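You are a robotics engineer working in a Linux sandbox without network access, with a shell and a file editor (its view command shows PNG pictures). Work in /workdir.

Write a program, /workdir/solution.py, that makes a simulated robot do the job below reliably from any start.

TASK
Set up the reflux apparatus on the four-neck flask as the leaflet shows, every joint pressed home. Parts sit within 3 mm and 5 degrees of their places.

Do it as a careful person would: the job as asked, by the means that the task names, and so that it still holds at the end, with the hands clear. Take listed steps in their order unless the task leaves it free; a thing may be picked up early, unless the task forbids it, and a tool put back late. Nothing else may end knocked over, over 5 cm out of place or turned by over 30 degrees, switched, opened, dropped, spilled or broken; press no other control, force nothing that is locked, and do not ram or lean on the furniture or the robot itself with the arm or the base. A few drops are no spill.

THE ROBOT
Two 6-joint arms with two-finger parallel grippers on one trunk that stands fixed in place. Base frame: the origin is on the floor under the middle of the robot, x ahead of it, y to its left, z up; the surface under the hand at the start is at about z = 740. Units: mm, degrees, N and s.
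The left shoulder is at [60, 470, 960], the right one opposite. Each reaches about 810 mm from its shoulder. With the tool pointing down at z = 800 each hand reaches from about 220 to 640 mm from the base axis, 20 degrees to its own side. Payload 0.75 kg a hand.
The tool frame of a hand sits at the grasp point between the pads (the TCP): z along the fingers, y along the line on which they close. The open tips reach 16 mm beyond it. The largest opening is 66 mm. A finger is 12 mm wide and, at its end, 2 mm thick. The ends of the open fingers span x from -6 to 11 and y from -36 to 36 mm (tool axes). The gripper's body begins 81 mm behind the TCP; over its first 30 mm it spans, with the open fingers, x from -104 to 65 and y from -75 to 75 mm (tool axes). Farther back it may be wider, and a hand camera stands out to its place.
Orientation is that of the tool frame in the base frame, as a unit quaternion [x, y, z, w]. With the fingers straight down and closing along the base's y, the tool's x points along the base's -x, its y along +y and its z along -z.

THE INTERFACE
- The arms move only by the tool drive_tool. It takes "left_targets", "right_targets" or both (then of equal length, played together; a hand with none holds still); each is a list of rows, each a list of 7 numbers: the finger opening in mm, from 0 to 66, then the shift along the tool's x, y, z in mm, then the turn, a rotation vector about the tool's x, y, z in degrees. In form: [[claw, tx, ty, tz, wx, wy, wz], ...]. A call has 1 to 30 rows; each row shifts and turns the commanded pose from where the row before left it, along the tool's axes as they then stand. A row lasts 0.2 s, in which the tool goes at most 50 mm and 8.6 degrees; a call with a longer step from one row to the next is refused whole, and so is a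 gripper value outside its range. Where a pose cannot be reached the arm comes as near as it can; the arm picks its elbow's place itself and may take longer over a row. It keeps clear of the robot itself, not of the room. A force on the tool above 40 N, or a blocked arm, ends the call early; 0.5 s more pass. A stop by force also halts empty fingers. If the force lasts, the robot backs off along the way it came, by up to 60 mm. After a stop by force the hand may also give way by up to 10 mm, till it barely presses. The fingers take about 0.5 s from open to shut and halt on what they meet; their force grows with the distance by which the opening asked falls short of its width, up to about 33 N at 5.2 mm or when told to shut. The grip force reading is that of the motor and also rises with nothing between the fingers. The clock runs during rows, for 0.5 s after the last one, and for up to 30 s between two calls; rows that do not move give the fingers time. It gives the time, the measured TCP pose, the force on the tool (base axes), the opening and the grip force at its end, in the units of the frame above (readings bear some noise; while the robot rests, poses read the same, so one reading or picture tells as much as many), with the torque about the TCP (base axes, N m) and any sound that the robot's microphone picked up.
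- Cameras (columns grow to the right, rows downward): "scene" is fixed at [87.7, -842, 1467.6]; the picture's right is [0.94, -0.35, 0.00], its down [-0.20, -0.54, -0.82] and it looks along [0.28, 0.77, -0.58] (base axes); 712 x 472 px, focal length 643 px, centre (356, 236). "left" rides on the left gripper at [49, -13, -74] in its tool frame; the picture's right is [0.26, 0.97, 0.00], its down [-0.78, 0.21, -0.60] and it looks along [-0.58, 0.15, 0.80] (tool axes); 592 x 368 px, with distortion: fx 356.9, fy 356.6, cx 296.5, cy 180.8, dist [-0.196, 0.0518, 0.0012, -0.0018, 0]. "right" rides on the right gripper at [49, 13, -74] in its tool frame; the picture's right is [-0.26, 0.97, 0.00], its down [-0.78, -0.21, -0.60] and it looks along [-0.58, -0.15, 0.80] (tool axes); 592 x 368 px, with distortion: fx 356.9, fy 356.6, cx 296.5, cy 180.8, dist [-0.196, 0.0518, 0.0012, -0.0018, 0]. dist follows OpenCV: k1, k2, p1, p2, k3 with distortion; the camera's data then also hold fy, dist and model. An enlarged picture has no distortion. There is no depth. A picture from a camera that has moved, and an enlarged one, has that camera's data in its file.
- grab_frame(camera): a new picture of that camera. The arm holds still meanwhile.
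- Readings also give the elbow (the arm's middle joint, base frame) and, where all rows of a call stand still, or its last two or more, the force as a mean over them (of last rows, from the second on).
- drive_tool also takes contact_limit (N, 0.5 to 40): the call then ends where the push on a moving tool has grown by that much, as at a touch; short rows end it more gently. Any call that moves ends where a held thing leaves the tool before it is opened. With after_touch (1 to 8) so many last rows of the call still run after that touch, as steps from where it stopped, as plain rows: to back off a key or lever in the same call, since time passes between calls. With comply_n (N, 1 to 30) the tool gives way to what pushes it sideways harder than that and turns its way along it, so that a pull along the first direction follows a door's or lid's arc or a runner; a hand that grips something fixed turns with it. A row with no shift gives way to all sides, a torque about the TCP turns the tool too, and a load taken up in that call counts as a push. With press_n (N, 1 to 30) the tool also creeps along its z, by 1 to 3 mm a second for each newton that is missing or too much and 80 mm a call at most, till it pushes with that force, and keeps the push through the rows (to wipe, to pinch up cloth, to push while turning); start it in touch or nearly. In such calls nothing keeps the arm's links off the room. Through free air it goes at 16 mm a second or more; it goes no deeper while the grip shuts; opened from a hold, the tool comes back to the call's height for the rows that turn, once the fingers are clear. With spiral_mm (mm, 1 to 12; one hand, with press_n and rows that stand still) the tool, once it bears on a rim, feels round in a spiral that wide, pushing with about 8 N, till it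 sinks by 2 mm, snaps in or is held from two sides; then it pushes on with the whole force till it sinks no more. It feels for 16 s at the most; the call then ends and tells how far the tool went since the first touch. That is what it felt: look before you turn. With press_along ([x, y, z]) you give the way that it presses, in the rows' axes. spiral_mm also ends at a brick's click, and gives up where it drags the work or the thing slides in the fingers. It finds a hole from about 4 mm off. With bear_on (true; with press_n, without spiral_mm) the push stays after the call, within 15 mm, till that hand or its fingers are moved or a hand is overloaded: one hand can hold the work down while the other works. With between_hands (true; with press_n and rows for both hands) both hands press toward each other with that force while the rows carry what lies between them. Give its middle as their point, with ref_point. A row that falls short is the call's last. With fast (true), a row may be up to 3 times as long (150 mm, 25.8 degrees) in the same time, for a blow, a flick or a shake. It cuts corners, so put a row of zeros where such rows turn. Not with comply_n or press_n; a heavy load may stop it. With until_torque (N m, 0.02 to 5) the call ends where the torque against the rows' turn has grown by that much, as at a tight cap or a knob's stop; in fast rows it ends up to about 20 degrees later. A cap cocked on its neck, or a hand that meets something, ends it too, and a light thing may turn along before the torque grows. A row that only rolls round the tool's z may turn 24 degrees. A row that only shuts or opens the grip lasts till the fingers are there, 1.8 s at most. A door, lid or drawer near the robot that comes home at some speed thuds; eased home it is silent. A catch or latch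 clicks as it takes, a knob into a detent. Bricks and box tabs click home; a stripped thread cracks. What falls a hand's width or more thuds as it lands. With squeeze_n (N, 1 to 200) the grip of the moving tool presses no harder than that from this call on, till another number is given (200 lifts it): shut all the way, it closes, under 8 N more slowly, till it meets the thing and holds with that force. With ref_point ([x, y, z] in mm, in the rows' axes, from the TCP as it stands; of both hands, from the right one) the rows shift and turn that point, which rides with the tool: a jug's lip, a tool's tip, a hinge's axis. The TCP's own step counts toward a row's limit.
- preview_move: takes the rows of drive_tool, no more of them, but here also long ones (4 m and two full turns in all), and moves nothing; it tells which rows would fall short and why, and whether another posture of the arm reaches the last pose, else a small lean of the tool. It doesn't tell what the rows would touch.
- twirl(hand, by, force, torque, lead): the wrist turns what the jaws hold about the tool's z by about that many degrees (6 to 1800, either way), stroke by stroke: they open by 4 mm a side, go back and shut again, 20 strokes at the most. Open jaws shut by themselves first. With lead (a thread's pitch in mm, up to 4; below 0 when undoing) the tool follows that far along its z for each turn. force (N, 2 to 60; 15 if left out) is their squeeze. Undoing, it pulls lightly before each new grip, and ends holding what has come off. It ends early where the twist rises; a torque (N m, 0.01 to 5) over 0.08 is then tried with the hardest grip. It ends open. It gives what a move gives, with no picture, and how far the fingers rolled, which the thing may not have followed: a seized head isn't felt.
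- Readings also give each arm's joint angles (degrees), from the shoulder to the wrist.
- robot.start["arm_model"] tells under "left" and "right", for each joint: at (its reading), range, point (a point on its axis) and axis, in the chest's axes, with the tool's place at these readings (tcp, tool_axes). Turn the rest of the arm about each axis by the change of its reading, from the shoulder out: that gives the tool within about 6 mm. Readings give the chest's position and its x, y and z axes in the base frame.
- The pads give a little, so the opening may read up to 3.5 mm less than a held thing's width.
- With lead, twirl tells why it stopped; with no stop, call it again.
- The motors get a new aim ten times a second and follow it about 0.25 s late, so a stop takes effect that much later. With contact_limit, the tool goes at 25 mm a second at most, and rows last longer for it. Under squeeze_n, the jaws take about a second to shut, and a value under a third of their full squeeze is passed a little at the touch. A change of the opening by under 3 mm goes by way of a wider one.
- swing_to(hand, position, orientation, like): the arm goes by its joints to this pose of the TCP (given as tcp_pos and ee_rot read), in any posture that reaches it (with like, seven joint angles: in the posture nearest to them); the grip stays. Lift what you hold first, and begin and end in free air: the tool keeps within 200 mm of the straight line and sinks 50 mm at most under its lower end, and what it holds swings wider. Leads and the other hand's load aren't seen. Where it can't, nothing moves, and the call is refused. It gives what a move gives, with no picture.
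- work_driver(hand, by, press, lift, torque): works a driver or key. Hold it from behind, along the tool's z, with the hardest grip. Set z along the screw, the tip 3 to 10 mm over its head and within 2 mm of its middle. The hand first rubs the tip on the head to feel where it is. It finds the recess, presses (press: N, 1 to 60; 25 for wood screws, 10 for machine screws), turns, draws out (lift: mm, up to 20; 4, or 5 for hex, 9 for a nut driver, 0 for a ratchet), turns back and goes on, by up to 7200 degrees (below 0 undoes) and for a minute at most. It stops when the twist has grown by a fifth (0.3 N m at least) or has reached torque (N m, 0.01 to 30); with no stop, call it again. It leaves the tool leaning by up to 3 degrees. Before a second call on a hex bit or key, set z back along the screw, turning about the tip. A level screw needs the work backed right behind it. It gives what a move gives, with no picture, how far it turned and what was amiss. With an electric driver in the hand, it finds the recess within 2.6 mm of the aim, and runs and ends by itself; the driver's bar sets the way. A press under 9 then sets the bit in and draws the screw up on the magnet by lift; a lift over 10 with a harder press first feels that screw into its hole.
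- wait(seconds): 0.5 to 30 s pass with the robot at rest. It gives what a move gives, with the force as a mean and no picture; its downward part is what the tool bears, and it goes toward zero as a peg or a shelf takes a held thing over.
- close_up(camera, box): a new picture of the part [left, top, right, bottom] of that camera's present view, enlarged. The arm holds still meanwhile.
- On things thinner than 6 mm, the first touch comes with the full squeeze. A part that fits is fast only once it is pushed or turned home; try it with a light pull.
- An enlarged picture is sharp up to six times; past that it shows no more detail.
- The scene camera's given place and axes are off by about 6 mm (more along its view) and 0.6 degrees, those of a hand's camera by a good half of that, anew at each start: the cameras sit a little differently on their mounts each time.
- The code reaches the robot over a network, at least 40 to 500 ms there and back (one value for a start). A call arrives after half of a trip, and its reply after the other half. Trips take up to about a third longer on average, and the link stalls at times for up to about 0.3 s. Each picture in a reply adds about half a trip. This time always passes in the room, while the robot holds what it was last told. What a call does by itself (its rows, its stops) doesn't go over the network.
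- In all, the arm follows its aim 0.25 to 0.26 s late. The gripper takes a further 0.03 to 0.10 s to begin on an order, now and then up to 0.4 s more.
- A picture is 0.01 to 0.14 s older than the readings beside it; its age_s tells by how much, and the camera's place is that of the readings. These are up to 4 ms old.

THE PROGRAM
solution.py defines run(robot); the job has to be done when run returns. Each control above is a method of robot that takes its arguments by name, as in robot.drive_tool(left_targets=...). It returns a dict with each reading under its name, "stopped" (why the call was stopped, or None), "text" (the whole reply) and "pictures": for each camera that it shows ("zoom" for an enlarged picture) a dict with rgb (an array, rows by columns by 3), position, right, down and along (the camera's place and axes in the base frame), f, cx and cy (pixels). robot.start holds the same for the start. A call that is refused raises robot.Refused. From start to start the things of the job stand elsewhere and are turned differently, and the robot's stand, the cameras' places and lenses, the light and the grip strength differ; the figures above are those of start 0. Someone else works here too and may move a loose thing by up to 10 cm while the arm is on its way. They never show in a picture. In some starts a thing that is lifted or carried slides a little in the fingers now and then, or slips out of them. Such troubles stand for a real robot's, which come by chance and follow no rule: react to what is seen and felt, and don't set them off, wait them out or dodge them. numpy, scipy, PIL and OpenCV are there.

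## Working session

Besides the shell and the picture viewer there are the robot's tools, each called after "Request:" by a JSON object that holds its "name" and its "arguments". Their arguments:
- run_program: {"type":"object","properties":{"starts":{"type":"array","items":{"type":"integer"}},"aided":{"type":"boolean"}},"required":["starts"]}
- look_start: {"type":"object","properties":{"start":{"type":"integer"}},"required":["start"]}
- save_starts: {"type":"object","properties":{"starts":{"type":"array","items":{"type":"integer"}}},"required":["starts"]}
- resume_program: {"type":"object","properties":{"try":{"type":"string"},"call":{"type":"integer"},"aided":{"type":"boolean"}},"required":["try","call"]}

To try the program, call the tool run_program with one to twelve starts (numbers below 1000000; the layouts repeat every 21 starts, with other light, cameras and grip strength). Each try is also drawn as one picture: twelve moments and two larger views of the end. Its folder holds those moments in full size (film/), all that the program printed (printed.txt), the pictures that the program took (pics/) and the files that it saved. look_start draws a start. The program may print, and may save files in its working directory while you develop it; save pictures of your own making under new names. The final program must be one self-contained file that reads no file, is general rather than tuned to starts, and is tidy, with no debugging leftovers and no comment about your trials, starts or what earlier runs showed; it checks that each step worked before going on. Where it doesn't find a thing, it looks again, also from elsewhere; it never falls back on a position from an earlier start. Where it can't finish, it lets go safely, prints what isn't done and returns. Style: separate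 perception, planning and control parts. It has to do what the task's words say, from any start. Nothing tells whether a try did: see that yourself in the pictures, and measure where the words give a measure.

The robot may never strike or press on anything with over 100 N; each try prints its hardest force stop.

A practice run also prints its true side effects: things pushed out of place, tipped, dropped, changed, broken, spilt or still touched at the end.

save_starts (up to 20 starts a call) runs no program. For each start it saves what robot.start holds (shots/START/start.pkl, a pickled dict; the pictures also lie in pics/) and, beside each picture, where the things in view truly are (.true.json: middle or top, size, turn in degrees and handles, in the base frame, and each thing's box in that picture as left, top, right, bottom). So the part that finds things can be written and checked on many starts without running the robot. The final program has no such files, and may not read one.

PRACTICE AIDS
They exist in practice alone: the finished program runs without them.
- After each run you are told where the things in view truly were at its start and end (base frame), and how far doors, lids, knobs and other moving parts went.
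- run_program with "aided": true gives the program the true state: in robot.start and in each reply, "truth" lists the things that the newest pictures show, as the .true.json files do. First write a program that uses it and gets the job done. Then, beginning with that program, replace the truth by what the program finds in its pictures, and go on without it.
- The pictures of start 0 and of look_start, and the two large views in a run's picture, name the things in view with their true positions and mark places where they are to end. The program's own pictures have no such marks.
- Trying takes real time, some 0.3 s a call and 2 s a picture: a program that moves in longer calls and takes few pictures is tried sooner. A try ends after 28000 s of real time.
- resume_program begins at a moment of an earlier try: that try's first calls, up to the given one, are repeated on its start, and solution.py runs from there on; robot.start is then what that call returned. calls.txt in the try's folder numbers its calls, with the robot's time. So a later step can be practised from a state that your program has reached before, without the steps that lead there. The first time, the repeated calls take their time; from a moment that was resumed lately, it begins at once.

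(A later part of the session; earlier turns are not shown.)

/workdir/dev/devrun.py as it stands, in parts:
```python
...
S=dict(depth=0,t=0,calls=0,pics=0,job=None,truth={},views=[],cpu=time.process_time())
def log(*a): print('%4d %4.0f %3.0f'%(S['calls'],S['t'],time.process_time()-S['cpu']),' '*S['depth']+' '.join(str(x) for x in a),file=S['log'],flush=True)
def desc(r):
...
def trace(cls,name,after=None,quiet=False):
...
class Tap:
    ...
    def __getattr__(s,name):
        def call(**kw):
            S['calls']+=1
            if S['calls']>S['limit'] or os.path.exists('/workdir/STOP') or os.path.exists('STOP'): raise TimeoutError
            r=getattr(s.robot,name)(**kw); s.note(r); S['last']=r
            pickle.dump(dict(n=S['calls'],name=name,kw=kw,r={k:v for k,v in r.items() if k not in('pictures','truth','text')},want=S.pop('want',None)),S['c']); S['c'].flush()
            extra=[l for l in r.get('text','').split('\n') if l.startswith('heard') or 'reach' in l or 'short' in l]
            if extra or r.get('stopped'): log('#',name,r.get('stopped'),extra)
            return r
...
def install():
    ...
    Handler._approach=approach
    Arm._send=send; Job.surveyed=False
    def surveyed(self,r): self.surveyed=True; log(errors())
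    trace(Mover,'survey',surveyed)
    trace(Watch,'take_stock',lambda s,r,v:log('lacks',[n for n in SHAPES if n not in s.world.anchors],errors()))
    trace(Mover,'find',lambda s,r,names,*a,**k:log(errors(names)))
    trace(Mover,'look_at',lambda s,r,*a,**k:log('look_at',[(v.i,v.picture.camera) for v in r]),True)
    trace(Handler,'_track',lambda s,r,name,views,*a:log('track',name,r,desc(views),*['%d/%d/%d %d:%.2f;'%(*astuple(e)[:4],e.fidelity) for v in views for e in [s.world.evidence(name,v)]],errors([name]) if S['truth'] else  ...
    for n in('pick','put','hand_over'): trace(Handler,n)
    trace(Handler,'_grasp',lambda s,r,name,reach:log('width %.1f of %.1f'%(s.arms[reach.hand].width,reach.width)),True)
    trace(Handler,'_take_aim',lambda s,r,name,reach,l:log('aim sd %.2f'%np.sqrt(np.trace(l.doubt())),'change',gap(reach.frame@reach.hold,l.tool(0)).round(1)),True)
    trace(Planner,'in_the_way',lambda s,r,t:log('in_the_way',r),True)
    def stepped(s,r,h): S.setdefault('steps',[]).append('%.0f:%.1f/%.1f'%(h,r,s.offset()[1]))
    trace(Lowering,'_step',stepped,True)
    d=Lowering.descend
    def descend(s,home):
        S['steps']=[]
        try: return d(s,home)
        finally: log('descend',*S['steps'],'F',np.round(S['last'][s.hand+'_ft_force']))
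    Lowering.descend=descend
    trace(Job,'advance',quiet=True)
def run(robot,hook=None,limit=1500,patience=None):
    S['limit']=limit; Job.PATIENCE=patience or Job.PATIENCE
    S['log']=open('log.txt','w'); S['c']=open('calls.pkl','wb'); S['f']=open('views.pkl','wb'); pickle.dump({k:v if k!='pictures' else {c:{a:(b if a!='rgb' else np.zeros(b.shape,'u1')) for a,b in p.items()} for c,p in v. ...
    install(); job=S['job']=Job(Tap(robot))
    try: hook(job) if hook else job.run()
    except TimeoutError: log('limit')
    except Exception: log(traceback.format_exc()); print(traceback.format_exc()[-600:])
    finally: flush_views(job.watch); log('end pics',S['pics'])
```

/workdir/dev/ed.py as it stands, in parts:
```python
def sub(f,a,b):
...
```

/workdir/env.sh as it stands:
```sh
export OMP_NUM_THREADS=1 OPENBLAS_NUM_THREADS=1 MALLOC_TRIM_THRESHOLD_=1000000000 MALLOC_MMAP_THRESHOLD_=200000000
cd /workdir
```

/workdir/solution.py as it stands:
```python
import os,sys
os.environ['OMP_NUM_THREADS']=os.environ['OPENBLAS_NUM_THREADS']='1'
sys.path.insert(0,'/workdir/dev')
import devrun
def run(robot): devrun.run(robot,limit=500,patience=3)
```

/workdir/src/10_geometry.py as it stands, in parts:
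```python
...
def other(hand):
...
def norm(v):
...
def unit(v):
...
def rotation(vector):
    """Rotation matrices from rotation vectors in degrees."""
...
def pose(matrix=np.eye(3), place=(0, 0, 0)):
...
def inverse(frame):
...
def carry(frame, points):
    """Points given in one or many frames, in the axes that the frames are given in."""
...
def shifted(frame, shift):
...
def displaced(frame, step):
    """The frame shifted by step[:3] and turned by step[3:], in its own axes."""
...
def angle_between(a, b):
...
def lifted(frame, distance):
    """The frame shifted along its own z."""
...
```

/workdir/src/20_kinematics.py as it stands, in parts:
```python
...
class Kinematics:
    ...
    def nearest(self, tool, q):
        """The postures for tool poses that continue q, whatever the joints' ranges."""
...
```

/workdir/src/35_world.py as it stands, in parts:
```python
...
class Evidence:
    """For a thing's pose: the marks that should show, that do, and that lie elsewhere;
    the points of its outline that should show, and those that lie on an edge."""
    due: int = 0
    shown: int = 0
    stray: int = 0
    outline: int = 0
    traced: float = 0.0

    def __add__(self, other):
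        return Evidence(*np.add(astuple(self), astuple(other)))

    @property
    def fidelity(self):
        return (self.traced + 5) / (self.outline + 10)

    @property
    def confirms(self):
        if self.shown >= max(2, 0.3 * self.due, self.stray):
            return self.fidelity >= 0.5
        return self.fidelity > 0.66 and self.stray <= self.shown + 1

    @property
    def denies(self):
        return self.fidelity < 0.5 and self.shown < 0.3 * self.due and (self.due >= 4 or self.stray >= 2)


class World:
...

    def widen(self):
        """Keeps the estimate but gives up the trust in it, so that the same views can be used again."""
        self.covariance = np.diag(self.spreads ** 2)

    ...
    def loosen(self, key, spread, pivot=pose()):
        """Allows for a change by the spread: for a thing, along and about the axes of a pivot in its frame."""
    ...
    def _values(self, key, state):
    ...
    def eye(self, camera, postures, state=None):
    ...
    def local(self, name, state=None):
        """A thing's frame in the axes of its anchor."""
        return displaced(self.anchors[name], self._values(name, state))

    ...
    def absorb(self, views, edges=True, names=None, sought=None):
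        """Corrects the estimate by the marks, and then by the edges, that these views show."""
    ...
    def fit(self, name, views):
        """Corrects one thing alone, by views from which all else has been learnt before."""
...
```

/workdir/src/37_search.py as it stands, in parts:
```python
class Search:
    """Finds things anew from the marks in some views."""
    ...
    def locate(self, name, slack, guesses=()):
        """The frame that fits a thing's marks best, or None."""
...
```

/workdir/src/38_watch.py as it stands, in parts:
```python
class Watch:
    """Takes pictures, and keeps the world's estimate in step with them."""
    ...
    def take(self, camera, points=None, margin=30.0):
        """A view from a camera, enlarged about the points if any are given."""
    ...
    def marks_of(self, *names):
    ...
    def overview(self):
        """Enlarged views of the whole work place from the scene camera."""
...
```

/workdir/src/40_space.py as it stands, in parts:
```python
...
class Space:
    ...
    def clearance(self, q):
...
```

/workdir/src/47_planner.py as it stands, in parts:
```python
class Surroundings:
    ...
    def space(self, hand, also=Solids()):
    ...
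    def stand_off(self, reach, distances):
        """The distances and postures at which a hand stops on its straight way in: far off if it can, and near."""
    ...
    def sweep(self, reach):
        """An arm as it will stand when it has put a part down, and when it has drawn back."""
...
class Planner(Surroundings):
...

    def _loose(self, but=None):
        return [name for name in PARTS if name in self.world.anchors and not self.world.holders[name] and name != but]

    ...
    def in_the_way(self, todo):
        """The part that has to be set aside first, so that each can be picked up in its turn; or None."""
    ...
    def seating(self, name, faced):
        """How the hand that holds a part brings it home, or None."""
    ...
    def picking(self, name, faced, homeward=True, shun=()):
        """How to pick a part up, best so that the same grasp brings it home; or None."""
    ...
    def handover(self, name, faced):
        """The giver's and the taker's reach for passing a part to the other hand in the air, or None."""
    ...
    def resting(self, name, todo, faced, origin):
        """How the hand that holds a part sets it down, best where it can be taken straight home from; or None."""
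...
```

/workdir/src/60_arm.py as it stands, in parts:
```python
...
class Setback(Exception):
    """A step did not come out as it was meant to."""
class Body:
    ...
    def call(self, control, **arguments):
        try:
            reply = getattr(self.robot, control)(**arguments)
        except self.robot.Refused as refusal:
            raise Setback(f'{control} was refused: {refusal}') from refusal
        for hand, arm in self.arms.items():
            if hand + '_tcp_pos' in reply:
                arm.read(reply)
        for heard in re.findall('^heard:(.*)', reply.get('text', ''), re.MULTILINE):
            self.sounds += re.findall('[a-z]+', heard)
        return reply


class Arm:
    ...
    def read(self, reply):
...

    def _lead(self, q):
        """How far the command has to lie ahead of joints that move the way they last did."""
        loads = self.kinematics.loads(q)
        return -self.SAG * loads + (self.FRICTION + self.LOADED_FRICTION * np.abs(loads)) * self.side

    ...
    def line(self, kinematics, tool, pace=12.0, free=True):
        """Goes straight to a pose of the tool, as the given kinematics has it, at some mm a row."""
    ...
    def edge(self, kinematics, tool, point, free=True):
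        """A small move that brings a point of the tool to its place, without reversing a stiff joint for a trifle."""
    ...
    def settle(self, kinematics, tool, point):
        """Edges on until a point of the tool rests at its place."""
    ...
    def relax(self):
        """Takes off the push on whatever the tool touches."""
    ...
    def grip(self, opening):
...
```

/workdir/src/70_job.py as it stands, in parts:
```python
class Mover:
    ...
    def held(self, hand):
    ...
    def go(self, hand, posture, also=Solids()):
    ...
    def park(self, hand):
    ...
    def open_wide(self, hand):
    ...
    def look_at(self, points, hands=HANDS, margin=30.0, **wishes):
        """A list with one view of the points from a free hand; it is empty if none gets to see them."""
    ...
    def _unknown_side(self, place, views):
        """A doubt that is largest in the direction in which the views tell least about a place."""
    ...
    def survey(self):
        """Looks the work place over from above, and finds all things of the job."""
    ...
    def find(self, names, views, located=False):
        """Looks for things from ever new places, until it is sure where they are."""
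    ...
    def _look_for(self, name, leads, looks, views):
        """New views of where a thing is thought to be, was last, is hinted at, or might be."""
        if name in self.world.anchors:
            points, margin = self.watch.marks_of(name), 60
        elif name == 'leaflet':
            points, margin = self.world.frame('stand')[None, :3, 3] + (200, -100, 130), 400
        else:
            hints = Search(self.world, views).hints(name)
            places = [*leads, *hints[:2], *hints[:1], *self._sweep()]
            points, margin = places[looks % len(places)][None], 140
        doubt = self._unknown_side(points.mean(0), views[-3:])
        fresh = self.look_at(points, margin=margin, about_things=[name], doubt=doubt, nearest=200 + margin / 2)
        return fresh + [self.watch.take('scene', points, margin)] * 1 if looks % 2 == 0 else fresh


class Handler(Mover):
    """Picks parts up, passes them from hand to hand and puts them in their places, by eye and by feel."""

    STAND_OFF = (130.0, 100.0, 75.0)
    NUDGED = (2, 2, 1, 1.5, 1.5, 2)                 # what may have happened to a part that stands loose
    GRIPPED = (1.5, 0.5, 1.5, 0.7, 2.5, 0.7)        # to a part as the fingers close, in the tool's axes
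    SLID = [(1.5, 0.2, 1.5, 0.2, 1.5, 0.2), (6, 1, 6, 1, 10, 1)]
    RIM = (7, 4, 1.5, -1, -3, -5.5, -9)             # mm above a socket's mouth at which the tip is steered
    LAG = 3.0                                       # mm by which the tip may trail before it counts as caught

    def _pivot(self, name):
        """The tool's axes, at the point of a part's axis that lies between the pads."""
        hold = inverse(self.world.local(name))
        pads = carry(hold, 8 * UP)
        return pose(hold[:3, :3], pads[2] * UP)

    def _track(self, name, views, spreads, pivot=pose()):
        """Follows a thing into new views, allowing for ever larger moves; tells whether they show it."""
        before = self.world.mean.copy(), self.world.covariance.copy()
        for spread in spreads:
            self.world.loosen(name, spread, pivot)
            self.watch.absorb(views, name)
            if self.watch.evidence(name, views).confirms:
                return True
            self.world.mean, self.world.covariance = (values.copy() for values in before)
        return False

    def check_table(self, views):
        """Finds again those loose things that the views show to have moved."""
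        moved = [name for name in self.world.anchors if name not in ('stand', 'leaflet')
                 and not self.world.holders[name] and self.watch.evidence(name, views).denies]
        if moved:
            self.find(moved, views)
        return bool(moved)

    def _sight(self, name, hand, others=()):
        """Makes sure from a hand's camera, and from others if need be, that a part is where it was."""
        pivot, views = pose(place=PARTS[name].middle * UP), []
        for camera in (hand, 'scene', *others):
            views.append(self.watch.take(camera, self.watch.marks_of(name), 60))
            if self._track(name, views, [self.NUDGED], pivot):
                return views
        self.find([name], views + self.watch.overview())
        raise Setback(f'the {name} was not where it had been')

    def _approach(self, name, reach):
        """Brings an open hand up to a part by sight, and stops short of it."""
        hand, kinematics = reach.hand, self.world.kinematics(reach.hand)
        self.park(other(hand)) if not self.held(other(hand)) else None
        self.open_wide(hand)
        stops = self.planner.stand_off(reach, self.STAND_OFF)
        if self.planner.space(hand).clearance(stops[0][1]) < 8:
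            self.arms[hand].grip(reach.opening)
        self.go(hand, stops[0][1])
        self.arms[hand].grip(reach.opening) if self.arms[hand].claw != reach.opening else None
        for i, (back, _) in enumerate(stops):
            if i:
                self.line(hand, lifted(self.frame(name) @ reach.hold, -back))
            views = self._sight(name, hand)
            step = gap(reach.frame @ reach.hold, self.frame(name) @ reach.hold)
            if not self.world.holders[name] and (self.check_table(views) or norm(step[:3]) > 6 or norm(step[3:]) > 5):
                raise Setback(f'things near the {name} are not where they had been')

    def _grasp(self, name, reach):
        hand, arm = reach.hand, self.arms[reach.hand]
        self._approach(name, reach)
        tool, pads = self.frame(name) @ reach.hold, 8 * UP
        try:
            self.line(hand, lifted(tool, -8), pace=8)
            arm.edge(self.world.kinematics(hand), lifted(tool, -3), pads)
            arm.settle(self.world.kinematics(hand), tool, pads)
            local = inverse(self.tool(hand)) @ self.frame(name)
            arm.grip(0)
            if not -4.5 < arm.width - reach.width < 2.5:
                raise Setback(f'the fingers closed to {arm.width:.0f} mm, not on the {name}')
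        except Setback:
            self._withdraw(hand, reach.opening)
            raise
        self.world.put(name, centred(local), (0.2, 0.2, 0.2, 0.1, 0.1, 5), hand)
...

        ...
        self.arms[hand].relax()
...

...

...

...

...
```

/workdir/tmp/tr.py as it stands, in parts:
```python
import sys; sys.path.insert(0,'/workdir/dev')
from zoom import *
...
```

```bash
cd /workdir; . ./env.sh; cat > tmp/e1.py <<'EOF'
import sys; sys.path.insert(0,'/workdir/dev')
from ed import *
sub('src/35_world.py','''    def widen(self):''','''    @property
    def estimate(self):
        return self.mean.copy(), self.covariance.copy()

    @estimate.setter
    def estimate(self, values):
        self.mean, self.covariance = (some.copy() for some in values)

    def widen(self):''')
sub('src/60_arm.py','''            self.sounds += re.findall('[a-z]+', heard)
        return reply
''','''            self.sounds += re.findall('snap|pop', heard)
        return reply

    @property
    def snapped(self):
        """Whether a joint has been heard to snap home, and not to pop out since."""
        return self.sounds[-1:] == ['snap']
''')
sub('src/47_planner.py','''    def _loose(self, but=None):''','''    def off_seat(self, name):
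        """By how many mm and degrees a part lies off its seat."""
        frame, seat = self.world.frame(name), self.seat(name)
        return norm(carry(frame - seat, PARTS[name].depth * UP)), angle_between(frame[:3, 2], seat[:3, 2])

    def in_socket(self, name):
        distance, angle = self.off_seat(name)
        return distance < 12 and angle < 12

    def _loose(self, but=None):''')
sub('src/70_job.py','''        return fresh + [self.watch.take('scene', points, margin)] * 1 if looks % 2 == 0 else fresh
''','''        return fresh if looks % 2 else fresh + [self.watch.take('scene', points, margin)]
''')
between('src/70_job.py','class Handler(Mover):',None,'''class Handler(Mover):
    """Picks parts up, passes them from hand to hand and puts them in their places, by eye and by feel."""

    STAND_OFF = (130.0, 100.0, 75.0)
    NUDGED = (2, 2, 1, 1.5, 1.5, 2)                 # what may have happened to a part that stands loose
    GRIPPED = (1.5, 0.5, 1.5, 0.7, 2.5, 0.7)        # to a part as the fingers close, in the tool's axes
    SLID = [(1.5, 0.2, 1.5, 0.2, 1.5, 0.2), (6, 1, 6, 1, 10, 1)]
    RELEASED = (1, 1, 1.5, 1, 1, 3)

    def _pivot(self, name):
        """The tool's axes, at the point of a part's axis that lies between the pads."""
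        hold = inverse(self.world.local(name))
        pads = carry(hold, 8 * UP)
        return pose(hold[:3, :3], pads[2] * UP)

    def _track(self, name, views, spreads, pivot):
        """Follows a thing into new views, allowing for ever larger moves; tells whether they show it."""
        before = best = self.world.estimate
        fidelity = 0.0
        for spread in spreads:
            self.world.estimate = before
            self.world.loosen(name, spread, pivot)
            self.watch.absorb(views, name)
            evidence = self.watch.evidence(name, views)
            if evidence.confirms and evidence.fidelity > fidelity + 0.02:
                best, fidelity = self.world.estimate, evidence.fidelity
            if fidelity > 0.76:
                break
        self.world.estimate = best
        return fidelity > 0

    def check_table(self, views):
        """Finds again those loose things that the views show to have moved."""
        moved = [name for name in self.world.anchors if name not in ('stand', 'leaflet')
                 and not self.world.holders[name] and self.watch.evidence(name, views).denies]
        if moved:
            self.find(moved, views)
        return bool(moved)

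    def _sight(self, name, hand):
        """Makes sure from a hand's camera, and from the scene's if need be, that a part is where it was."""
        pivot, views = pose(place=PARTS[name].middle * UP), []
        for camera in (hand, 'scene'):
            views.append(self.watch.take(camera, self.watch.marks_of(name), 60))
            if self._track(name, views, [self.NUDGED], pivot):
                return views
        if not self.world.holders[name]:
            self.find([name], views + self.watch.overview())
        raise Setback(f'the {name} was not where it had been')

    def _approach(self, name, reach):
        """Brings an open hand up to a part by sight, and stops short of it."""
        hand, arm = reach.hand, self.arms[reach.hand]
        if not self.held(other(hand)):
            self.park(other(hand))
        self.open_wide(hand)
        stops = self.planner.stand_off(reach, self.STAND_OFF)
        if self.planner.space(hand).clearance(stops[0][1]) < 8:
            arm.grip(reach.opening)
        self.go(hand, stops[0][1])
        if arm.claw != reach.opening:
            arm.grip(reach.opening)
        for i, (back, _) in enumerate(stops):
            if i:
                self.line(hand, lifted(self.frame(name) @ reach.hold, -back))
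            views = self._sight(name, hand)
            step = gap(reach.frame @ reach.hold, self.frame(name) @ reach.hold)
            if not self.world.holders[name] and (self.check_table(views) or norm(step[:3]) > 6 or norm(step[3:]) > 5):
                raise Setback(f'things near the {name} are not where they had been')

    def _grasp(self, name, reach):
        hand, arm = reach.hand, self.arms[reach.hand]
        self._approach(name, reach)
        tool, pads = self.frame(name) @ reach.hold, 8 * UP
        try:
            self.line(hand, lifted(tool, -8), pace=8)
            arm.edge(self.world.kinematics(hand), lifted(tool, -3), pads)
            arm.settle(self.world.kinematics(hand), tool, pads)
            local = inverse(self.tool(hand)) @ self.frame(name)
            arm.grip(0)
            if not -4.5 < arm.width - reach.width < 2.5:
                raise Setback(f'the fingers closed to {arm.width:.0f} mm, not on the {name}')
        except Setback:
            self._withdraw(hand, reach.opening)
            raise
        self.world.put(name, centred(local), (0.2, 0.2, 0.2, 0.1, 0.1, 5), hand)
        self.world.loosen(name, self.GRIPPED, self._pivot(name))

    def _withdraw(self, hand, opening):
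        self.arms[hand].relax()
        self.arms[hand].grip(opening)
        self.line(hand, lifted(self.tool(hand), -BACK), pace=8)

    def _let_go(self, name, reach):
        self.world.put(name, self.frame(name), self.RELEASED)
        self._withdraw(reach.hand, reach.opening)

    def check_hold(self, name, near=()):
        """Finds how a part sits in the fingers, and how it stands to some points nearby."""
        hand = self.world.holders[name]
        if self.arms[hand].empty:
            raise Setback(f'the {name} slipped from the fingers')
        points = np.r_[self.watch.marks_of(name), np.reshape(near, (-1, 3))]
        views = [self.watch.take(hand), self.watch.take('scene', points)]
        for looks in range(3):
            if looks:
                views += self.look_at(points, about_things=[name], doubt=self._unknown_side(points.mean(0), views))
            if self._track(name, views, self.SLID, self._pivot(name)):
                return views
        frame = Search(self.world, views).locate(name, 3.0)
        if frame is not None and norm(carry(inverse(frame), self.tool(hand)[:3, 3])[:2]) < 25:
            self.world.put(name, inverse(self.tool(hand)) @ frame, Watch.FOUND[True], hand)
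            self.world.fit(name, views)
        raise Setback(f'the {name} has shifted in the fingers')

    def pick(self, name, reach):
        self._grasp(name, reach)
        self.line(reach.hand, shifted(self.tool(reach.hand), reach.lift), pace=6, free=False)
        self.check_hold(name)

    def press(self, name, reach):
        """Takes hold of a part that stands loose in its socket, and presses it home."""
        self._grasp(name, reach)
        try:
            Lowering(self, name, reach).press()
        finally:
            self._let_go(name, reach)

    def hand_over(self, name, gift, take):
        self.park(take.hand)
        self.go(gift.hand, gift.posture)
        self.check_hold(name)
        self._grasp(name, take)
        self._withdraw(gift.hand, gift.opening)
        self.check_hold(name)

    def put(self, name, reach, home):
        """Lowers a part into a place and lets go of it; one that goes home is pressed until it snaps."""
        hand, lowering = reach.hand, Lowering(self, name, reach)
        self.park(other(hand))
        self.go(hand, self.world.kinematics(hand).nearest(lowering.tool(lowering.top), reach.posture))
        self._take_aim(name, reach, lowering)
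        try:
            lowering.descend()
            if home:
                lowering.press()
            else:
                lowering.set_down()
        finally:
            if self.arms[hand].empty or self.body.snapped or lowering.offset()[0] < 10:
                self._let_go(name, reach)
            else:
                self.line(hand, lowering.tool(lowering.top), pace=6, free=False)

    def _take_aim(self, name, reach, lowering):
        """Looks at a held part and at its place until it is sure how the one lies to the other."""
        mouth, before = lowering.frame(lowering.depth)[:3, 3], self.world.estimate
        views = self.check_hold(name, mouth)
        for enough in (0.05, 0.4):
            doubt = lowering.doubt()
            if np.trace(doubt) < enough:
                break
            points = np.array([mouth + 3 * lowering.way, self.frame(name)[:3, 3]])
            views += self.look_at(points, margin=50, about_things=[name], doubt=doubt, also=self.planner.sweep(reach))
            self.world.estimate = before
            if not self._track(name, views, self.SLID, self._pivot(name)):
                raise Setback(f'the views of the {name} do not agree')
        step = gap(reach.frame @ reach.hold, lowering.tool(0))
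        if norm(step[:3]) > 5 or norm(step[3:]) > 5:
            raise Setback(f'the {name} sits otherwise in the fingers than it did')


def centred(local):
    """A part's frame in the tool's axes, once the pads have pressed its axis into their middle."""
    axis = local[:3, 2]
    between = local[:3, 3] + axis * ((8 * UP - local[:3, 3]) @ axis)
    turn = rotation(np.degrees(np.cross(axis, unit(axis * (1, 0, 1)))))
    return pose(turn @ local[:3, :3], between * (1, 0, 1) + turn @ (local[:3, 3] - between))


class Lowering:
    """The way of a held part down into a place. Heights are mm above where it is to end."""

    RIM = np.array([12, 7, 4, 1.5, -1, -3, -5.5, -8])   # mm above the mouth at which the tip is steered
    LAG = 5.5                                           # mm by which the tip may trail before it counts as caught
    PRESS = 9.0                                         # mm by which the command may go beyond the seat

    def __init__(self, mover, name, reach):
        self.mover, self.world, self.name, self.hand, self.host = mover, mover.world, name, reach.hand, reach.host
        self.place = inverse(self.world.frame(reach.host)) @ reach.frame
        self.way, self.top = unit(reach.lift), norm(reach.lift)
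        self.depth = self.top - HOVER

    def frame(self, height):
        return shifted(self.world.frame(self.host) @ self.place, height * self.way)

    def tool(self, height):
        return self.frame(height) @ inverse(self.world.local(self.name))

    def offset(self):
        """The tip's height, and how far it lies aside."""
        offset = self.mover.frame(self.name)[:3, 3] - self.frame(0)[:3, 3]
        return offset @ self.way, norm(offset - self.way * (offset @ self.way))

    def doubt(self):
        """The covariance of how far the tip lies aside from the mouth."""
        mouth = carry(inverse(self.world.frame(self.host)), self.frame(self.depth)[:3, 3])
        postures, across = self.mover.watch.postures, np.eye(3) - np.outer(self.way, self.way)
        return self.world.doubt(lambda states: (self.world.frame(self.name, postures, states)[:, :3, 3]
                                                - carry(self.world.frame(self.host, state=states), mouth)) @ across)

    def _step(self, height):
        """Sends the tip to a height, and tells by how much it trails."""
        arm, kinematics, free = self.mover.arms[self.hand], self.world.kinematics(self.hand), height > self.depth + 1
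        if self.offset()[0] - height > 12:
            arm.line(kinematics, self.tool(height), pace=6, free=free)
        else:
            arm.edge(kinematics, self.tool(height), self.world.local(self.name)[:3, 3], free)
        if arm.empty:
            raise Setback(f'the {self.name} slipped from the fingers')
        return self.offset()[0] - height

    def descend(self):
        entry = self.depth + self.RIM
        further = np.linspace(entry[-1], 4, int(entry[-1] / (7 if self.depth < 60 else 20)) + 2)[1:]
        for height in (*entry, *further):
            if height >= 4 and not self.mover.body.snapped and self._step(height) > self.LAG:
                raise Setback(f'the {self.name} caught on its way in')

    def set_down(self):
        for height in (1.5, 0, -1.5):
            if self._step(height) > 2:
                return

    def press(self):
        for height in np.arange(1.5, -self.PRESS - 1, -1.5):
            if not self.mover.body.snapped:
                self._step(height)
        if not self.mover.body.snapped:
            raise Setback(f'the {self.name} did not snap home')


class Job(Handler):
    """Takes the leaflet's steps in their order, and goes over again what did not work."""

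    PATIENCE = 40       # moves without a part coming home

    def __init__(self, robot):
        super().__init__(robot)
        self.todo = list(SEATS)
        self.aside, self.reviewed = None, {}    # the part to set aside, and the places for which that was decided
        self.origin, self.shunned = pose(), []  # where the held part came from, and the grasps tried on it
        self.passes, self.presses = 0, 0

    def faced(self, name):
        return name in FACINGS and self.passes < 3

    def _look_over(self):
        """Brings the places of all loose things up to date."""
        self.park('right')
        views = self.watch.overview()
        for name in self.todo:
            self.world.loosen(name, np.array(self.NUDGED) / 3, pose(place=PARTS[name].middle * UP))
        self.watch.absorb(views)
        self.check_table(views)
        return views

    def _next_part(self):
        places = {name: self.watch.marks_of(name)[:2] for name in self.todo}
        if any(name not in self.reviewed or norm(places[name] - self.reviewed[name]).max() > 8 for name in places):
            self.aside, self.reviewed = self.planner.in_the_way(self.todo), places
        return self.aside or self.todo[0]

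    def fetch(self):
        """Picks up the next part, or one that has to be set aside first."""
        views = self._look_over()
        if self.body.snapped and self.planner.in_socket(self.todo[0]):
            print(f'The {self.todo.pop(0)} is home.')
            self.body.sounds.clear()
            self.passes, self.presses, self.shunned = 0, 0, []
        if not self.todo:
            return
        name = self._next_part()
        reach = self.planner.picking(name, self.faced(name), not self.aside, self.shunned)
        if reach is None:
            self.reviewed = {}
            self.find([name], views)
            raise Setback(f'no hand gets at the {name}')
        self.origin = reach.frame
        self.shunned.append(reach)
        if name == self.todo[0] and self.planner.in_socket(name):
            self.presses += 1
            if self.presses % 3:
                return self.press(name, reach)
        return self.pick(name, reach)

    def deliver(self, name):
        """Brings a held part home, or a step nearer to it."""
        faced, homeward = self.faced(name), name != self.aside and name == self.todo[0]
        reach = homeward and self.planner.seating(name, faced)
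        if reach:
            return self.put(name, reach, home=True)
        self.passes += homeward
        pair = homeward and self.planner.handover(name, faced)
        reach = None if pair and pair[1].direct else self.planner.resting(name, self.todo, faced, self.origin)
        if reach and (reach.direct or not pair):
            self.reviewed, self.shunned = {}, []
            return self.put(name, reach, home=False)
        if pair := pair or self.planner.handover(name, faced):
            return self.hand_over(name, *pair)
        raise Setback(f'there is no place to bring the {name} to')

    def recover(self, name, hand):
        """Looks for a part that has slipped from a hand."""
        frame = self.frame(name)
        self.world.put(name, shifted(frame, (TABLE - frame[2, 3]) * UP), np.ones(6))
        self.arms[hand].grip(30)
        self.find([name], self.watch.overview())

    def advance(self):
        if 'stand' not in self.world.anchors:
            return self.survey()
        for hand in HANDS:
            if name := self.held(hand):
                return self.recover(name, hand) if self.arms[hand].empty else self.deliver(name)
        if lacking := [name for name in PARTS if name not in self.world.anchors]:
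            return self.find(lacking, self.watch.overview())
        return self.fetch()

    def retire(self, hand):
        """Sets down what a hand still holds, and takes the hand out of the way."""
        name = self.held(hand)
        if name and not self.arms[hand].empty:
            reach = self.planner.resting(name, [name], False, pose())
            if reach is None:
                raise Setback(f'there is no place to set the {name} down')
            self.put(name, reach, home=False)
        self.park(hand)

    @staticmethod
    def attempt(step, *arguments):
        """Whether a step goes through."""
        try:
            step(*arguments)
        except (Setback, np.linalg.LinAlgError) as setback:
            print(f'Going over it again: {setback}.')
            return False
        return True

    def run(self):
        moves = 0
        while self.todo and moves < self.PATIENCE:
            left = len(self.todo)
            self.attempt(self.advance)
            moves = moves + 1 if len(self.todo) == left else 0
        for hand in HANDS:
            any(self.attempt(self.retire, hand) for _ in range(4))
        print('Not done: ' + ', '.join(self.todo) if self.todo else 'The apparatus is set up.')


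def run(robot):
    Job(robot).run()
''')
sub('src/60_arm.py','''    def _lead(self, q):''','''    @property
    def empty(self):
        """Whether the fingers have closed on nothing."""
        return self.width < 2

    def _lead(self, q):''')
sub('dev/devrun.py',"for n in('pick','put','hand_over')","for n in('pick','put','hand_over','press')")
between('dev/devrun.py',"    d=Lowering.descend","    trace(Job,'advance'","""    def lg(s,*a):
        if S.get('steps'): log('descend',*S.pop('steps'),'F',np.round(S['last'].get('left_ft_force',0)),np.round(S['last'].get('right_ft_force',0)))
    lt=Handler._let_go
    def let_go(s,*a): lg(s); return lt(s,*a)
    Handler._let_go=let_go
    pt=Handler.put
    def put(s,*a,**k):
        try: return pt(s,*a,**k)
        finally: lg(s)
    Handler.put=put
    trace(Job,'_look_over',lambda s,r:log('over',desc(r),*['%s %.1f/%.1f'%(n[:4],*s.planner.off_seat(n)) for n in SEATS if s.planner.in_socket(n)]),True)
""")
sub('dev/devrun.py',"raise TimeoutError\n","raise TimeoutError\n")
sub('dev/devrun.py',"def run(robot,hook=None,limit=1500,patience=None):","def run(robot,hook=None,limit=1500,patience=None):\n    if os.path.exists('/workdir/STOP'): os.remove('/workdir/STOP')")
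EOF
python3 tmp/e1.py; python3 -c "
import sys; sys.path.insert(0,'/workdir/dev')
import devrun; devrun.install(); print('ok')"; cat tmp/b.log | tail -3; cat dev/ed.py; cat dev/pack.py; cat runs/026_start2016/printed.txt | head; tail -5 runs/026_start2016/calls.txt
```

```text
ok
4001 537 0.568 recall 0.794 median 1.79 p90 4.06 false/pic 14.93
5000 693 0.538 recall 0.808 median 1.67 p90 3.85 false/pic 13.46
6001 859 0.526 recall 0.819 median 1.55 p90 3.89 false/pic 12.00
def sub(f,a,b):
    f='/workdir/'+f; s=open(f).read(); assert s.count(a)==1,(f,s.count(a),a); open(f,'w').write(s.replace(a,b))
def between(f,a,b,new):
    f='/workdir/'+f; s=open(f).read(); i=s.index(a); j=s.index(b,i) if b else len(s); open(f,'w').write(s[:i]+new+s[j:])
"""nets/x.pkl -> src/95_network.py"""
import sys,pickle,io,lzma,base64,numpy as np
def pack(P,step):
    order=['stem','enc00']+[n for l in(1,2,3) for n in(f'down{l}',f'enc{l}0',f'enc{l}1')]+[n for l in(2,1,0) for n in(f'up{l}',f'dec{l}')]+['hid','out']; A=[]
    for n in order:
        W=P[n]; k=3 if n[:3] in('ste','enc','dec') else 1; s=(np.sqrt((W*W).mean(0))*step*{'stem':.15,'out':.15,'hid':.2,'enc00':.4,'dec0':.4,'up0':.4,'down1':.4}.get(n,.7 if n[3:4]=='1' or n=='up1' else 1)).astype('f2')
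        A+=[np.clip(np.round(W/s),-127,127).astype('i1').reshape(k,k,-1,W.shape[1]),np.array([s,P[n+'b']],'f2')]
    f=io.BytesIO(); np.savez(f,*A); t=base64.b85encode(lzma.compress(f.getvalue(),filters=[dict(id=lzma.FILTER_LZMA2,preset=9|lzma.PRESET_EXTREME,lc=0,lp=0,pb=0)])).decode()
    return t,{**P,**{n:(a*b[0].astype('f4')).reshape(P[n].shape) for n,a,b in zip(order,A[::2],A[1::2])}}
if __name__=='__main__':
    t,_=pack(pickle.load(open(sys.argv[1],'rb')),float(sys.argv[2])); print(len(t))
    open('/workdir/src/95_network.py','w').write('# '+'-'*74+"\n# The weights of MarkFinder's network, layer by layer\n# "+'-'*74+'\nNETWORK = """\n'+'\n'.join(t[i:i+120] for i in range(0,len(t),120))+'\n"""\n')
Going over it again: things near the drying tube are not where they had been.
Going over it again: the right arm finds no free way.
The apparatus is set up.
383 628.4 s drive_tool
384 630.4 s drive_tool
385 634.0 s drive_tool
386 637.5 s drive_tool
387 641.4 s drive_tool
```

```bash
cd /workdir; . ./env.sh; cat > tmp/e2.py <<'EOF'
import sys; sys.path.insert(0,'/workdir/dev')
from ed import *
sub('src/35_world.py','''        """A thing's frame in the axes of its anchor."""
        return displaced(self.anchors[name], self._values(name, state))''','''        """A thing's frame in the axes of its anchor; a round part's turn about its axis is left alone."""
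        return displaced(self.anchors[name], self._values(name, state) * (1, 1, 1, 1, 1, name in FACINGS or name in FURNITURE))''')
sub('src/70_job.py','''        self._take_aim(name, reach, lowering)
        try:''','''        self._take_aim(name, reach, lowering)
        self.body.sounds.clear()
        try:''')
EOF
python3 tmp/e2.py
cat > dev/build.py <<'EOF'
"""build.py final -> single file;  build.py dev LIMIT PATIENCE -> stub"""
import glob,sys
if sys.argv[1]=='final':
    s='\n\n'.join(open(f).read() for f in sorted(glob.glob('/workdir/src/*.py'))); open('/workdir/solution.py','w').write(s); print(len(s),s.count('\n'))
else:
    open('/workdir/solution.py','w').write("import os,sys\nos.environ['OMP_NUM_THREADS']=os.environ['OPENBLAS_NUM_THREADS']='1'\nsys.path.insert(0,'/workdir/dev')\nimport devrun\ndef run(robot): devrun.run(robot,limit=%s,patience=%s)\n"%tuple(sys.argv[2:4]))
EOF
python3 dev/build.py dev 750 14; sleep 480; cat tmp/b.log | tail -4
```

```text
7001 1004 0.508 recall 0.824 median 1.52 p90 3.67 false/pic 11.03
8001 1139 0.475 recall 0.829 median 1.48 p90 3.57 false/pic 10.37
9001 1285 0.435 recall 0.834 median 1.47 p90 3.57 false/pic 9.88
10001 1427 0.423 recall 0.836 median 1.42 p90 3.50 false/pic 9.87
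```

Request:
{"name": "run_program", "arguments": {"starts": [2017,2018,2019,2020,2021,2022,2023,2024], "aided": true}}

```text
start 2017: the program ran to its end; ended at 781 s after 359 calls; force stops 0; side effects: none; picture: runs/027_start2017/film.png
truly, at the start (base frame, mm): red septum middle [292.0, -115.0, 761.0], turned 5.0 degrees; thermometer adapter middle [272.0, -14.0, 769.0], turned -37.0 degrees; dropping funnel middle [440.0, 72.0, 830.0], turned -136.0 degrees; bulb condenser middle [394.0, 177.0, 834.0], turned 174.0 degrees; yellow thermometer middle [477.0, 128.0, 861.0], turned -82.0 degrees; green stopper middle [489.0, -15.0, 774.0], turned 7.0 degrees; drying tube middle [433.0, -296.0, 783.0], turned 10.0 degrees; glassware holder middle [377.0, -237.0, 759.0], turned -94.0 degrees; glassware holder middle [477.0, 128.0, 782.0], turned -82.0 degrees; leaflet middle [626.0, -170.0, 873.0], turned -91.0 degrees; scrap tray middle [315.0, 395.0, 754.0], turned -90.0 degrees
truly, at the end (base frame, mm): red septum middle [292.0, -115.0, 761.0], turned 5.0 degrees; thermometer adapter middle [272.0, -14.0, 769.0], turned -37.0 degrees; dropping funnel middle [268.0, 131.0, 831.0], turned -168.0 degrees; bulb condenser middle [394.0, 177.0, 834.0], turned 174.0 degrees; yellow thermometer middle [309.0, 106.0, 745.0], turned -1.0 degrees; drying tube middle [433.0, -296.0, 783.0], turned 10.0 degrees; clamp knob middle [300.0, 530.0, 754.0], turned -90.0 degrees; filter hood middle [450.0, 490.0, 784.0], turned -90.0 degrees; filter base middle [410.0, 630.0, 817.0], turned -90.0 degrees; scrap tray middle [315.0, 395.0, 754.0], turned -90.0 degrees; clogged cartridge middle [470.0, 380.0, 770.0], turned -90.0 degrees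; pressure plate middle [300.0, 740.0, 751.0], turned -90.0 degrees; leaflet middle [639.0, 630.0, 873.0], turned -90.0 degrees; glassware holder middle [377.0, -237.0, 759.0], turned -94.0 degrees
Going over it again: the thermometer caught on its way in.
Going over it again: the left arm finds no free way.
Not done: adapter, septum, condenser, funnel, drying tube, stopper, thermometer

start 2018: the program ran to its end; ended at 1377 s after 750 calls; force stops 0; side effects: none; picture: runs/027_start2018/film.png
truly, at the start (base frame, mm): red septum middle [370.0, -130.0, 761.0], turned 121.0 degrees; thermometer adapter middle [563.0, -371.0, 751.0], turned -168.0 degrees; dropping funnel middle [431.0, -189.0, 830.0], turned -78.0 degrees; bulb condenser middle [616.0, 137.0, 834.0], turned 127.0 degrees; yellow thermometer middle [476.0, 132.0, 861.0], turned -65.0 degrees; green stopper middle [504.0, -181.0, 762.0], turned 63.0 degrees; drying tube middle [294.0, -335.0, 783.0], turned -18.0 degrees; filter base middle [460.0, 580.0, 817.0], turned -90.0 degrees; pressure plate middle [350.0, 690.0, 751.0], turned -90.0 degrees; clamp knob middle [350.0, 480.0, 754.0], turned -90.0 degrees; glassware holder middle [440.0, -312.0, 759.0], turned -77.0 degrees; filter hood middle [500.0, 440.0, 784.0], turned -90.0 degrees; leaflet middle [689.0, 580.0, 873.0], turned -90.0 degrees; scrap tray middle [365.0, 345.0, 754.0], turned -90.0 degrees; leaflet middle [685.0, -189.0, 873.0], turned -91.0 degrees; clogged cartridge middle [520.0, 330.0, 770.0], turned -90.0 degrees
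truly, at the end (base frame, mm): red septum middle [403.0, -100.0, 880.0], turned 139.0 degrees; thermometer adapter middle [450.0, -150.0, 887.0], turned 102.0 degrees; dropping funnel middle [447.0, -21.0, 942.0], turned -101.0 degrees; bulb condenser middle [460.0, -100.0, 961.0], turned -91.0 degrees; yellow thermometer middle [476.0, 132.0, 861.0], turned -65.0 degrees; green stopper middle [312.0, 24.0, 762.0], turned 90.0 degrees; drying tube middle [450.0, -100.0, 1072.0], turned 67.0 degrees; clamp knob middle [350.0, 480.0, 754.0], turned -90.0 degrees; glassware holder middle [476.0, 132.0, 782.0], turned -65.0 degrees; filter base middle [460.0, 580.0, 817.0], turned -90.0 degrees; filter hood middle [500.0, 440.0, 784.0], turned -90.0 degrees; glassware holder middle [440.0, -312.0, 759.0], turned -77.0 degrees; pressure plate middle [350.0, 690.0, 751.0], turned -90.0 degrees; scrap tray middle [365.0, 345.0, 754.0], turned -90.0 degrees; clogged cartridge middle [520.0, 330.0, 770.0], turned -90.0 degrees; leaflet middle [683.0, -187.0, 873.0], turned -92.0 degrees
Going over it again: the adapter slipped from the fingers.
The adapter is home.
The septum is home.
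Going over it again: the condenser sits otherwise in the fingers than it did.
The condenser is home.
Going over it again: the funnel sits otherwise in the fingers than it did.
Going over it again: the views of the funnel do not agree.
Going over it again: the funnel sits otherwise in the fingers than it did.
Going over it again: the funnel sits otherwise in the fingers than it did.
Going over it again: the funnel sits otherwise in the fingers than it did.
The funnel is home.
Going over it again: the septum cannot be found.
The drying tube is home.
Going over it again: the stopper caught on its way in.
Going over it again: the funnel cannot be found.
Going over it again: the stopper has shifted in the fingers.
Going over it again: the stopper sits otherwise in the fingers than it did.
Going over it again: the views of the stopper do not agree.
Going over it again: the views of the stopper do not agree.
Going over it again: the stopper was not where it had been.
Going over it again: the right arm did not get where it was sent.

start 2019: the program ran to its end; ended at 663 s after 350 calls; force stops 0; side effects: none; picture: runs/027_start2019/film.png
truly, at the start (base frame, mm): red septum middle [449.0, -191.0, 761.0], turned 93.0 degrees; thermometer adapter middle [320.0, -170.0, 769.0], turned 12.0 degrees; dropping funnel middle [345.0, 193.0, 830.0], turned -90.0 degrees; bulb condenser middle [535.0, 217.0, 834.0], turned -18.0 degrees; yellow thermometer middle [516.0, 283.0, 861.0], turned -101.0 degrees; green stopper middle [294.0, 159.0, 762.0], turned 64.0 degrees; drying tube middle [421.0, -75.0, 799.0], turned 132.0 degrees; clamp knob middle [350.0, 680.0, 754.0], turned -90.0 degrees; filter base middle [460.0, 780.0, 817.0], turned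 -90.0 degrees; pressure plate middle [350.0, 890.0, 751.0], turned -90.0 degrees; filter hood middle [500.0, 640.0, 784.0], turned -90.0 degrees; glassware holder middle [454.0, -56.0, 759.0], turned -94.0 degrees; scrap tray middle [365.0, 545.0, 754.0], turned -90.0 degrees
truly, at the end (base frame, mm): red septum middle [403.0, 100.0, 880.0], turned 156.0 degrees; thermometer adapter middle [450.0, 50.0, 887.0], turned 12.0 degrees; dropping funnel middle [447.0, 178.0, 942.0], turned -90.0 degrees; bulb condenser middle [460.0, 100.0, 961.0], turned -89.0 degrees; yellow thermometer middle [450.0, 52.0, 882.0], turned -66.0 degrees; green stopper middle [450.0, 218.0, 1019.0], turned 103.0 degrees; drying tube middle [450.0, 100.0, 1072.0], turned 163.0 degrees; scrap tray middle [365.0, 545.0, 754.0], turned -90.0 degrees; clamp knob middle [350.0, 680.0, 754.0], turned -90.0 degrees; filter hood middle [500.0, 640.0, 784.0], turned -90.0 degrees; clogged cartridge middle [520.0, 530.0, 770.0], turned -90.0 degrees; filter base middle [460.0, 780.0, 817.0], turned -90.0 degrees; glassware holder middle [516.0, 283.0, 782.0], turned -101.0 degrees
The adapter is home.
The septum is home.
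The condenser is home.
The funnel is home.
The drying tube is home.
The stopper is home.
The thermometer is home.
The apparatus is set up.

start 2020: the program ran to its end; ended at 786 s after 420 calls; force stops 0; side effects: none; picture: runs/027_start2020/film.png
truly, at the start (base frame, mm): red septum middle [407.0, -75.0, 761.0], turned 94.0 degrees; thermometer adapter middle [349.0, -247.0, 769.0], turned -124.0 degrees; dropping funnel middle [532.0, 364.0, 757.0], turned -100.0 degrees; bulb condenser middle [337.0, 73.0, 834.0], turned 124.0 degrees; yellow thermometer middle [467.0, 298.0, 861.0], turned -91.0 degrees; green stopper middle [549.0, -227.0, 762.0], turned 131.0 degrees; drying tube middle [328.0, -2.0, 783.0], turned 100.0 degrees; glassware holder middle [388.0, -185.0, 759.0], turned -85.0 degrees; glassware holder middle [467.0, 298.0, 782.0], turned -92.0 degrees; scrap tray middle [365.0, 495.0, 754.0], turned -90.0 degrees; clogged cartridge middle [520.0, 480.0, 770.0], turned -90.0 degrees
truly, at the end (base frame, mm): red septum middle [403.0, 50.0, 880.0], turned -163.0 degrees; thermometer adapter middle [450.0, 0.0, 887.0], turned -125.0 degrees; dropping funnel middle [446.0, 128.0, 942.0], turned -81.0 degrees; bulb condenser middle [460.0, 49.0, 961.0], turned -94.0 degrees; yellow thermometer middle [450.0, 2.0, 882.0], turned -57.0 degrees; green stopper middle [450.0, 168.0, 1019.0], turned 108.0 degrees; drying tube middle [450.0, 50.0, 1072.0], turned 87.0 degrees; scrap tray middle [365.0, 495.0, 754.0], turned -90.0 degrees; clamp knob middle [350.0, 630.0, 754.0], turned -90.0 degrees; filter hood middle [500.0, 590.0, 784.0], turned -90.0 degrees; clogged cartridge middle [520.0, 480.0, 770.0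], turned -90.0 degrees; filter base middle [460.0, 730.0, 817.0], turned -90.0 degrees; glassware holder middle [465.0, 298.0, 782.0], turned -91.0 degrees; glassware holder middle [388.0, -185.0, 759.0], turned -85.0 degrees; pressure plate middle [350.0, 840.0, 751.0], turned -90.0 degrees
The adapter is home.
The septum is home.
Going over it again: the condenser sits otherwise in the fingers than it did.
The condenser is home.
Going over it again: the views of the funnel do not agree.
Going over it again: the funnel sits otherwise in the fingers than it did.
The funnel is home.
The drying tube is home.
The stopper is home.
The thermometer is home.
The apparatus is set up.

start 2021: the program ran to its end; ended at 691 s after 335 calls; force stops 0; side effects: none; picture: runs/027_start2021/film.png
truly, at the start (base frame, mm): red septum middle [348.0, -61.0, 761.0], turned -45.0 degrees; thermometer adapter middle [420.0, -122.0, 769.0], turned -9.0 degrees; dropping funnel middle [438.0, 102.0, 830.0], turned -26.0 degrees; bulb condenser middle [408.0, 310.0, 834.0], turned -40.0 degrees; yellow thermometer middle [482.0, 222.0, 861.0], turned -102.0 degrees; green stopper middle [423.0, -310.0, 751.0], turned -11.0 degrees; drying tube middle [351.0, -275.0, 783.0], turned -125.0 degrees; glassware holder middle [444.0, -227.0, 759.0], turned -98.0 degrees; glassware holder middle [482.0, 222.0, 782.0], turned -102.0 degrees
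truly, at the end (base frame, mm): red septum middle [403.0, 0.0, 880.0], turned -20.0 degrees; thermometer adapter middle [450.0, -50.0, 887.0], turned -36.0 degrees; dropping funnel middle [447.0, 78.0, 942.0], turned -90.0 degrees; bulb condenser middle [460.0, 0.0, 961.0], turned -91.0 degrees; yellow thermometer middle [450.0, -48.0, 882.0], turned -79.0 degrees; green stopper middle [450.0, 118.0, 1019.0], turned 105.0 degrees; drying tube middle [450.0, 0.0, 1072.0], turned -51.0 degrees; clamp knob middle [350.0, 580.0, 754.0], turned -90.0 degrees; scrap tray middle [365.0, 445.0, 754.0], turned -90.0 degrees; filter hood middle [500.0, 540.0, 784.0], turned -90.0 degrees; clogged cartridge middle [520.0, 430.0, 770.0], turned -90.0 degrees; filter base middle [460.0, 680.0, 817.0], turned -90.0 degrees; pressure plate middle [350.0, 790.0, 751.0], turned -90.0 degrees
The adapter is home.
The septum is home.
The condenser is home.
The funnel is home.
The drying tube is home.
The stopper is home.
The thermometer is home.
The apparatus is set up.

start 2022: the program ran to its end; ended at 615 s after 353 calls; force stops 0; side effects: none; picture: runs/027_start2022/film.png
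truly, at the start (base frame, mm): red septum middle [497.0, -33.0, 761.0], turned -34.0 degrees; thermometer adapter middle [480.0, -116.0, 785.0], turned -21.0 degrees; dropping funnel middle [442.0, 227.0, 830.0], turned 76.0 degrees; bulb condenser middle [423.0, 8.0, 834.0], turned -18.0 degrees; yellow thermometer middle [427.0, 314.0, 861.0], turned -96.0 degrees; green stopper middle [536.0, 199.0, 762.0], turned -173.0 degrees; drying tube middle [449.0, -180.0, 783.0], turned 45.0 degrees; glassware holder middle [396.0, -88.0, 759.0], turned -92.0 degrees; glassware holder middle [427.0, 314.0, 782.0], turned -96.0 degrees
truly, at the end (base frame, mm): red septum middle [403.0, 100.0, 880.0], turned -65.0 degrees; thermometer adapter middle [450.0, 50.0, 887.0], turned -22.0 degrees; dropping funnel middle [446.0, 179.0, 942.0], turned -91.0 degrees; bulb condenser middle [460.0, 100.0, 961.0], turned -90.0 degrees; yellow thermometer middle [450.0, 52.0, 882.0], turned -35.0 degrees; green stopper middle [450.0, 218.0, 1019.0], turned -178.0 degrees; drying tube middle [450.0, 100.0, 1072.0], turned 91.0 degrees; scrap tray middle [365.0, 545.0, 754.0], turned -90.0 degrees; clamp knob middle [350.0, 680.0, 754.0], turned -90.0 degrees; filter hood middle [500.0, 640.0, 784.0], turned -90.0 degrees; clogged cartridge middle [520.0, 530.0, 770.0], turned -90.0 degrees; glassware holder middle [427.0, 314.0, 782.0], turned -96.0 degrees; filter base middle [460.0, 780.0, 817.0], turned -90.0 degrees
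The adapter is home.
The septum is home.
The condenser is home.
The funnel is home.
The drying tube is home.
Going over it again: the views of the stopper do not agree.
The stopper is home.
The thermometer is home.
The apparatus is set up.

start 2023: the program ran to its end; ended at 895 s after 432 calls; force stops 0; side effects: none; picture: runs/027_start2023/film.png
truly, at the start (base frame, mm): red septum middle [303.0, -124.0, 761.0], turned -141.0 degrees; thermometer adapter middle [413.0, -297.0, 769.0], turned 180.0 degrees; dropping funnel middle [613.0, -163.0, 818.0], turned 178.0 degrees; bulb condenser middle [545.0, -121.0, 770.0], turned 140.0 degrees; yellow thermometer middle [435.0, 37.0, 861.0], turned -91.0 degrees; green stopper middle [370.0, -308.0, 762.0], turned -23.0 degrees; drying tube middle [613.0, -69.0, 783.0], turned 36.0 degrees; glassware holder middle [435.0, 37.0, 782.0], turned -91.0 degrees; scrap tray middle [365.0, 245.0, 754.0], turned -90.0 degrees; clogged cartridge middle [520.0, 230.0, 770.0], turned -90.0 degrees; clamp knob middle [350.0, 380.0, 754.0], turned -90.0 degrees; filter hood middle [500.0, 340.0, 784.0], turned -90.0 degrees
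truly, at the end (base frame, mm): red septum middle [403.0, -200.0, 880.0], turned -126.0 degrees; thermometer adapter middle [450.0, -250.0, 887.0], turned 154.0 degrees; dropping funnel middle [447.0, -122.0, 942.0], turned -91.0 degrees; bulb condenser middle [460.0, -200.0, 961.0], turned -90.0 degrees; yellow thermometer middle [450.0, -248.0, 882.0], turned -128.0 degrees; green stopper middle [450.0, -82.0, 1019.0], turned 31.0 degrees; drying tube middle [450.0, -200.0, 1072.0], turned -27.0 degrees; pressure plate middle [350.0, 590.0, 751.0], turned -90.0 degrees; clamp knob middle [350.0, 380.0, 754.0], turned -90.0 degrees; filter base middle [460.0, 480.0, 817.0], turned -90.0 degrees; filter hood middle [500.0, 340.0, 784.0], turned -90.0 degrees; scrap tray middle [365.0, 245.0, 754.0], turned -90.0 degrees; leaflet middle [689.0, 480.0, 873.0], turned -90.0 degrees
The adapter is home.
The septum is home.
Going over it again: the condenser sits otherwise in the fingers than it did.
The condenser is home.
Going over it again: the right arm did not get where it was sent.
The funnel is home.
Going over it again: the drying tube sits otherwise in the fingers than it did.
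The drying tube is home.
The stopper is home.
The thermometer is home.
The apparatus is set up.

start 2024: the program ran to its end; ended at 566 s after 339 calls; force stops 0; side effects: none; picture: runs/027_start2024/film.png
truly, at the start (base frame, mm): red septum middle [313.0, -222.0, 761.0], turned 22.0 degrees; thermometer adapter middle [483.0, -264.0, 769.0], turned 41.0 degrees; dropping funnel middle [372.0, 120.0, 830.0], turned -140.0 degrees; bulb condenser middle [311.0, 69.0, 850.0], turned 96.0 degrees; yellow thermometer middle [434.0, 63.0, 861.0], turned -77.0 degrees; drying tube middle [459.0, -68.0, 783.0], turned -23.0 degrees; glassware holder middle [434.0, 63.0, 782.0], turned -77.0 degrees; glassware holder middle [380.0, -350.0, 759.0], turned -90.0 degrees; scrap tray middle [315.0, 295.0, 754.0], turned -90.0 degrees; clogged cartridge middle [470.0, 280.0, 770.0], turned -90.0 degrees; leaflet middle [642.0, -245.0, 873.0], turned -88.0 degrees; filter hood middle [450.0, 390.0, 784.0], turned -90.0 degrees
truly, at the end (base frame, mm): red septum middle [353.0, -150.0, 880.0], turned 52.0 degrees; thermometer adapter middle [400.0, -200.0, 887.0], turned 18.0 degrees; dropping funnel middle [397.0, -72.0, 942.0], turned -91.0 degrees; bulb condenser middle [411.0, -150.0, 961.0], turned -90.0 degrees; yellow thermometer middle [400.0, -198.0, 882.0], turned -97.0 degrees; green stopper middle [400.0, -32.0, 1019.0], turned 127.0 degrees; drying tube middle [400.0, -150.0, 1072.0], turned -37.0 degrees; filter base middle [410.0, 530.0, 817.0], turned -90.0 degrees; clamp knob middle [300.0, 430.0, 754.0], turned -90.0 degrees; filter hood middle [450.0, 390.0, 784.0], turned -90.0 degrees; pressure plate middle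 [300.0, 640.0, 751.0], turned -90.0 degrees; scrap tray middle [315.0, 295.0, 754.0], turned -90.0 degrees; leaflet middle [639.0, 530.0, 873.0], turned -90.0 degrees; clogged cartridge middle [470.0, 280.0, 770.0], turned -90.0 degrees; glassware holder middle [380.0, -350.0, 759.0], turned -90.0 degrees
The adapter is home.
The septum is home.
The condenser is home.
The funnel is home.
Going over it again: the left arm finds no free way.
The drying tube is home.
The stopper is home.
The thermometer is home.
The apparatus is set up.
```

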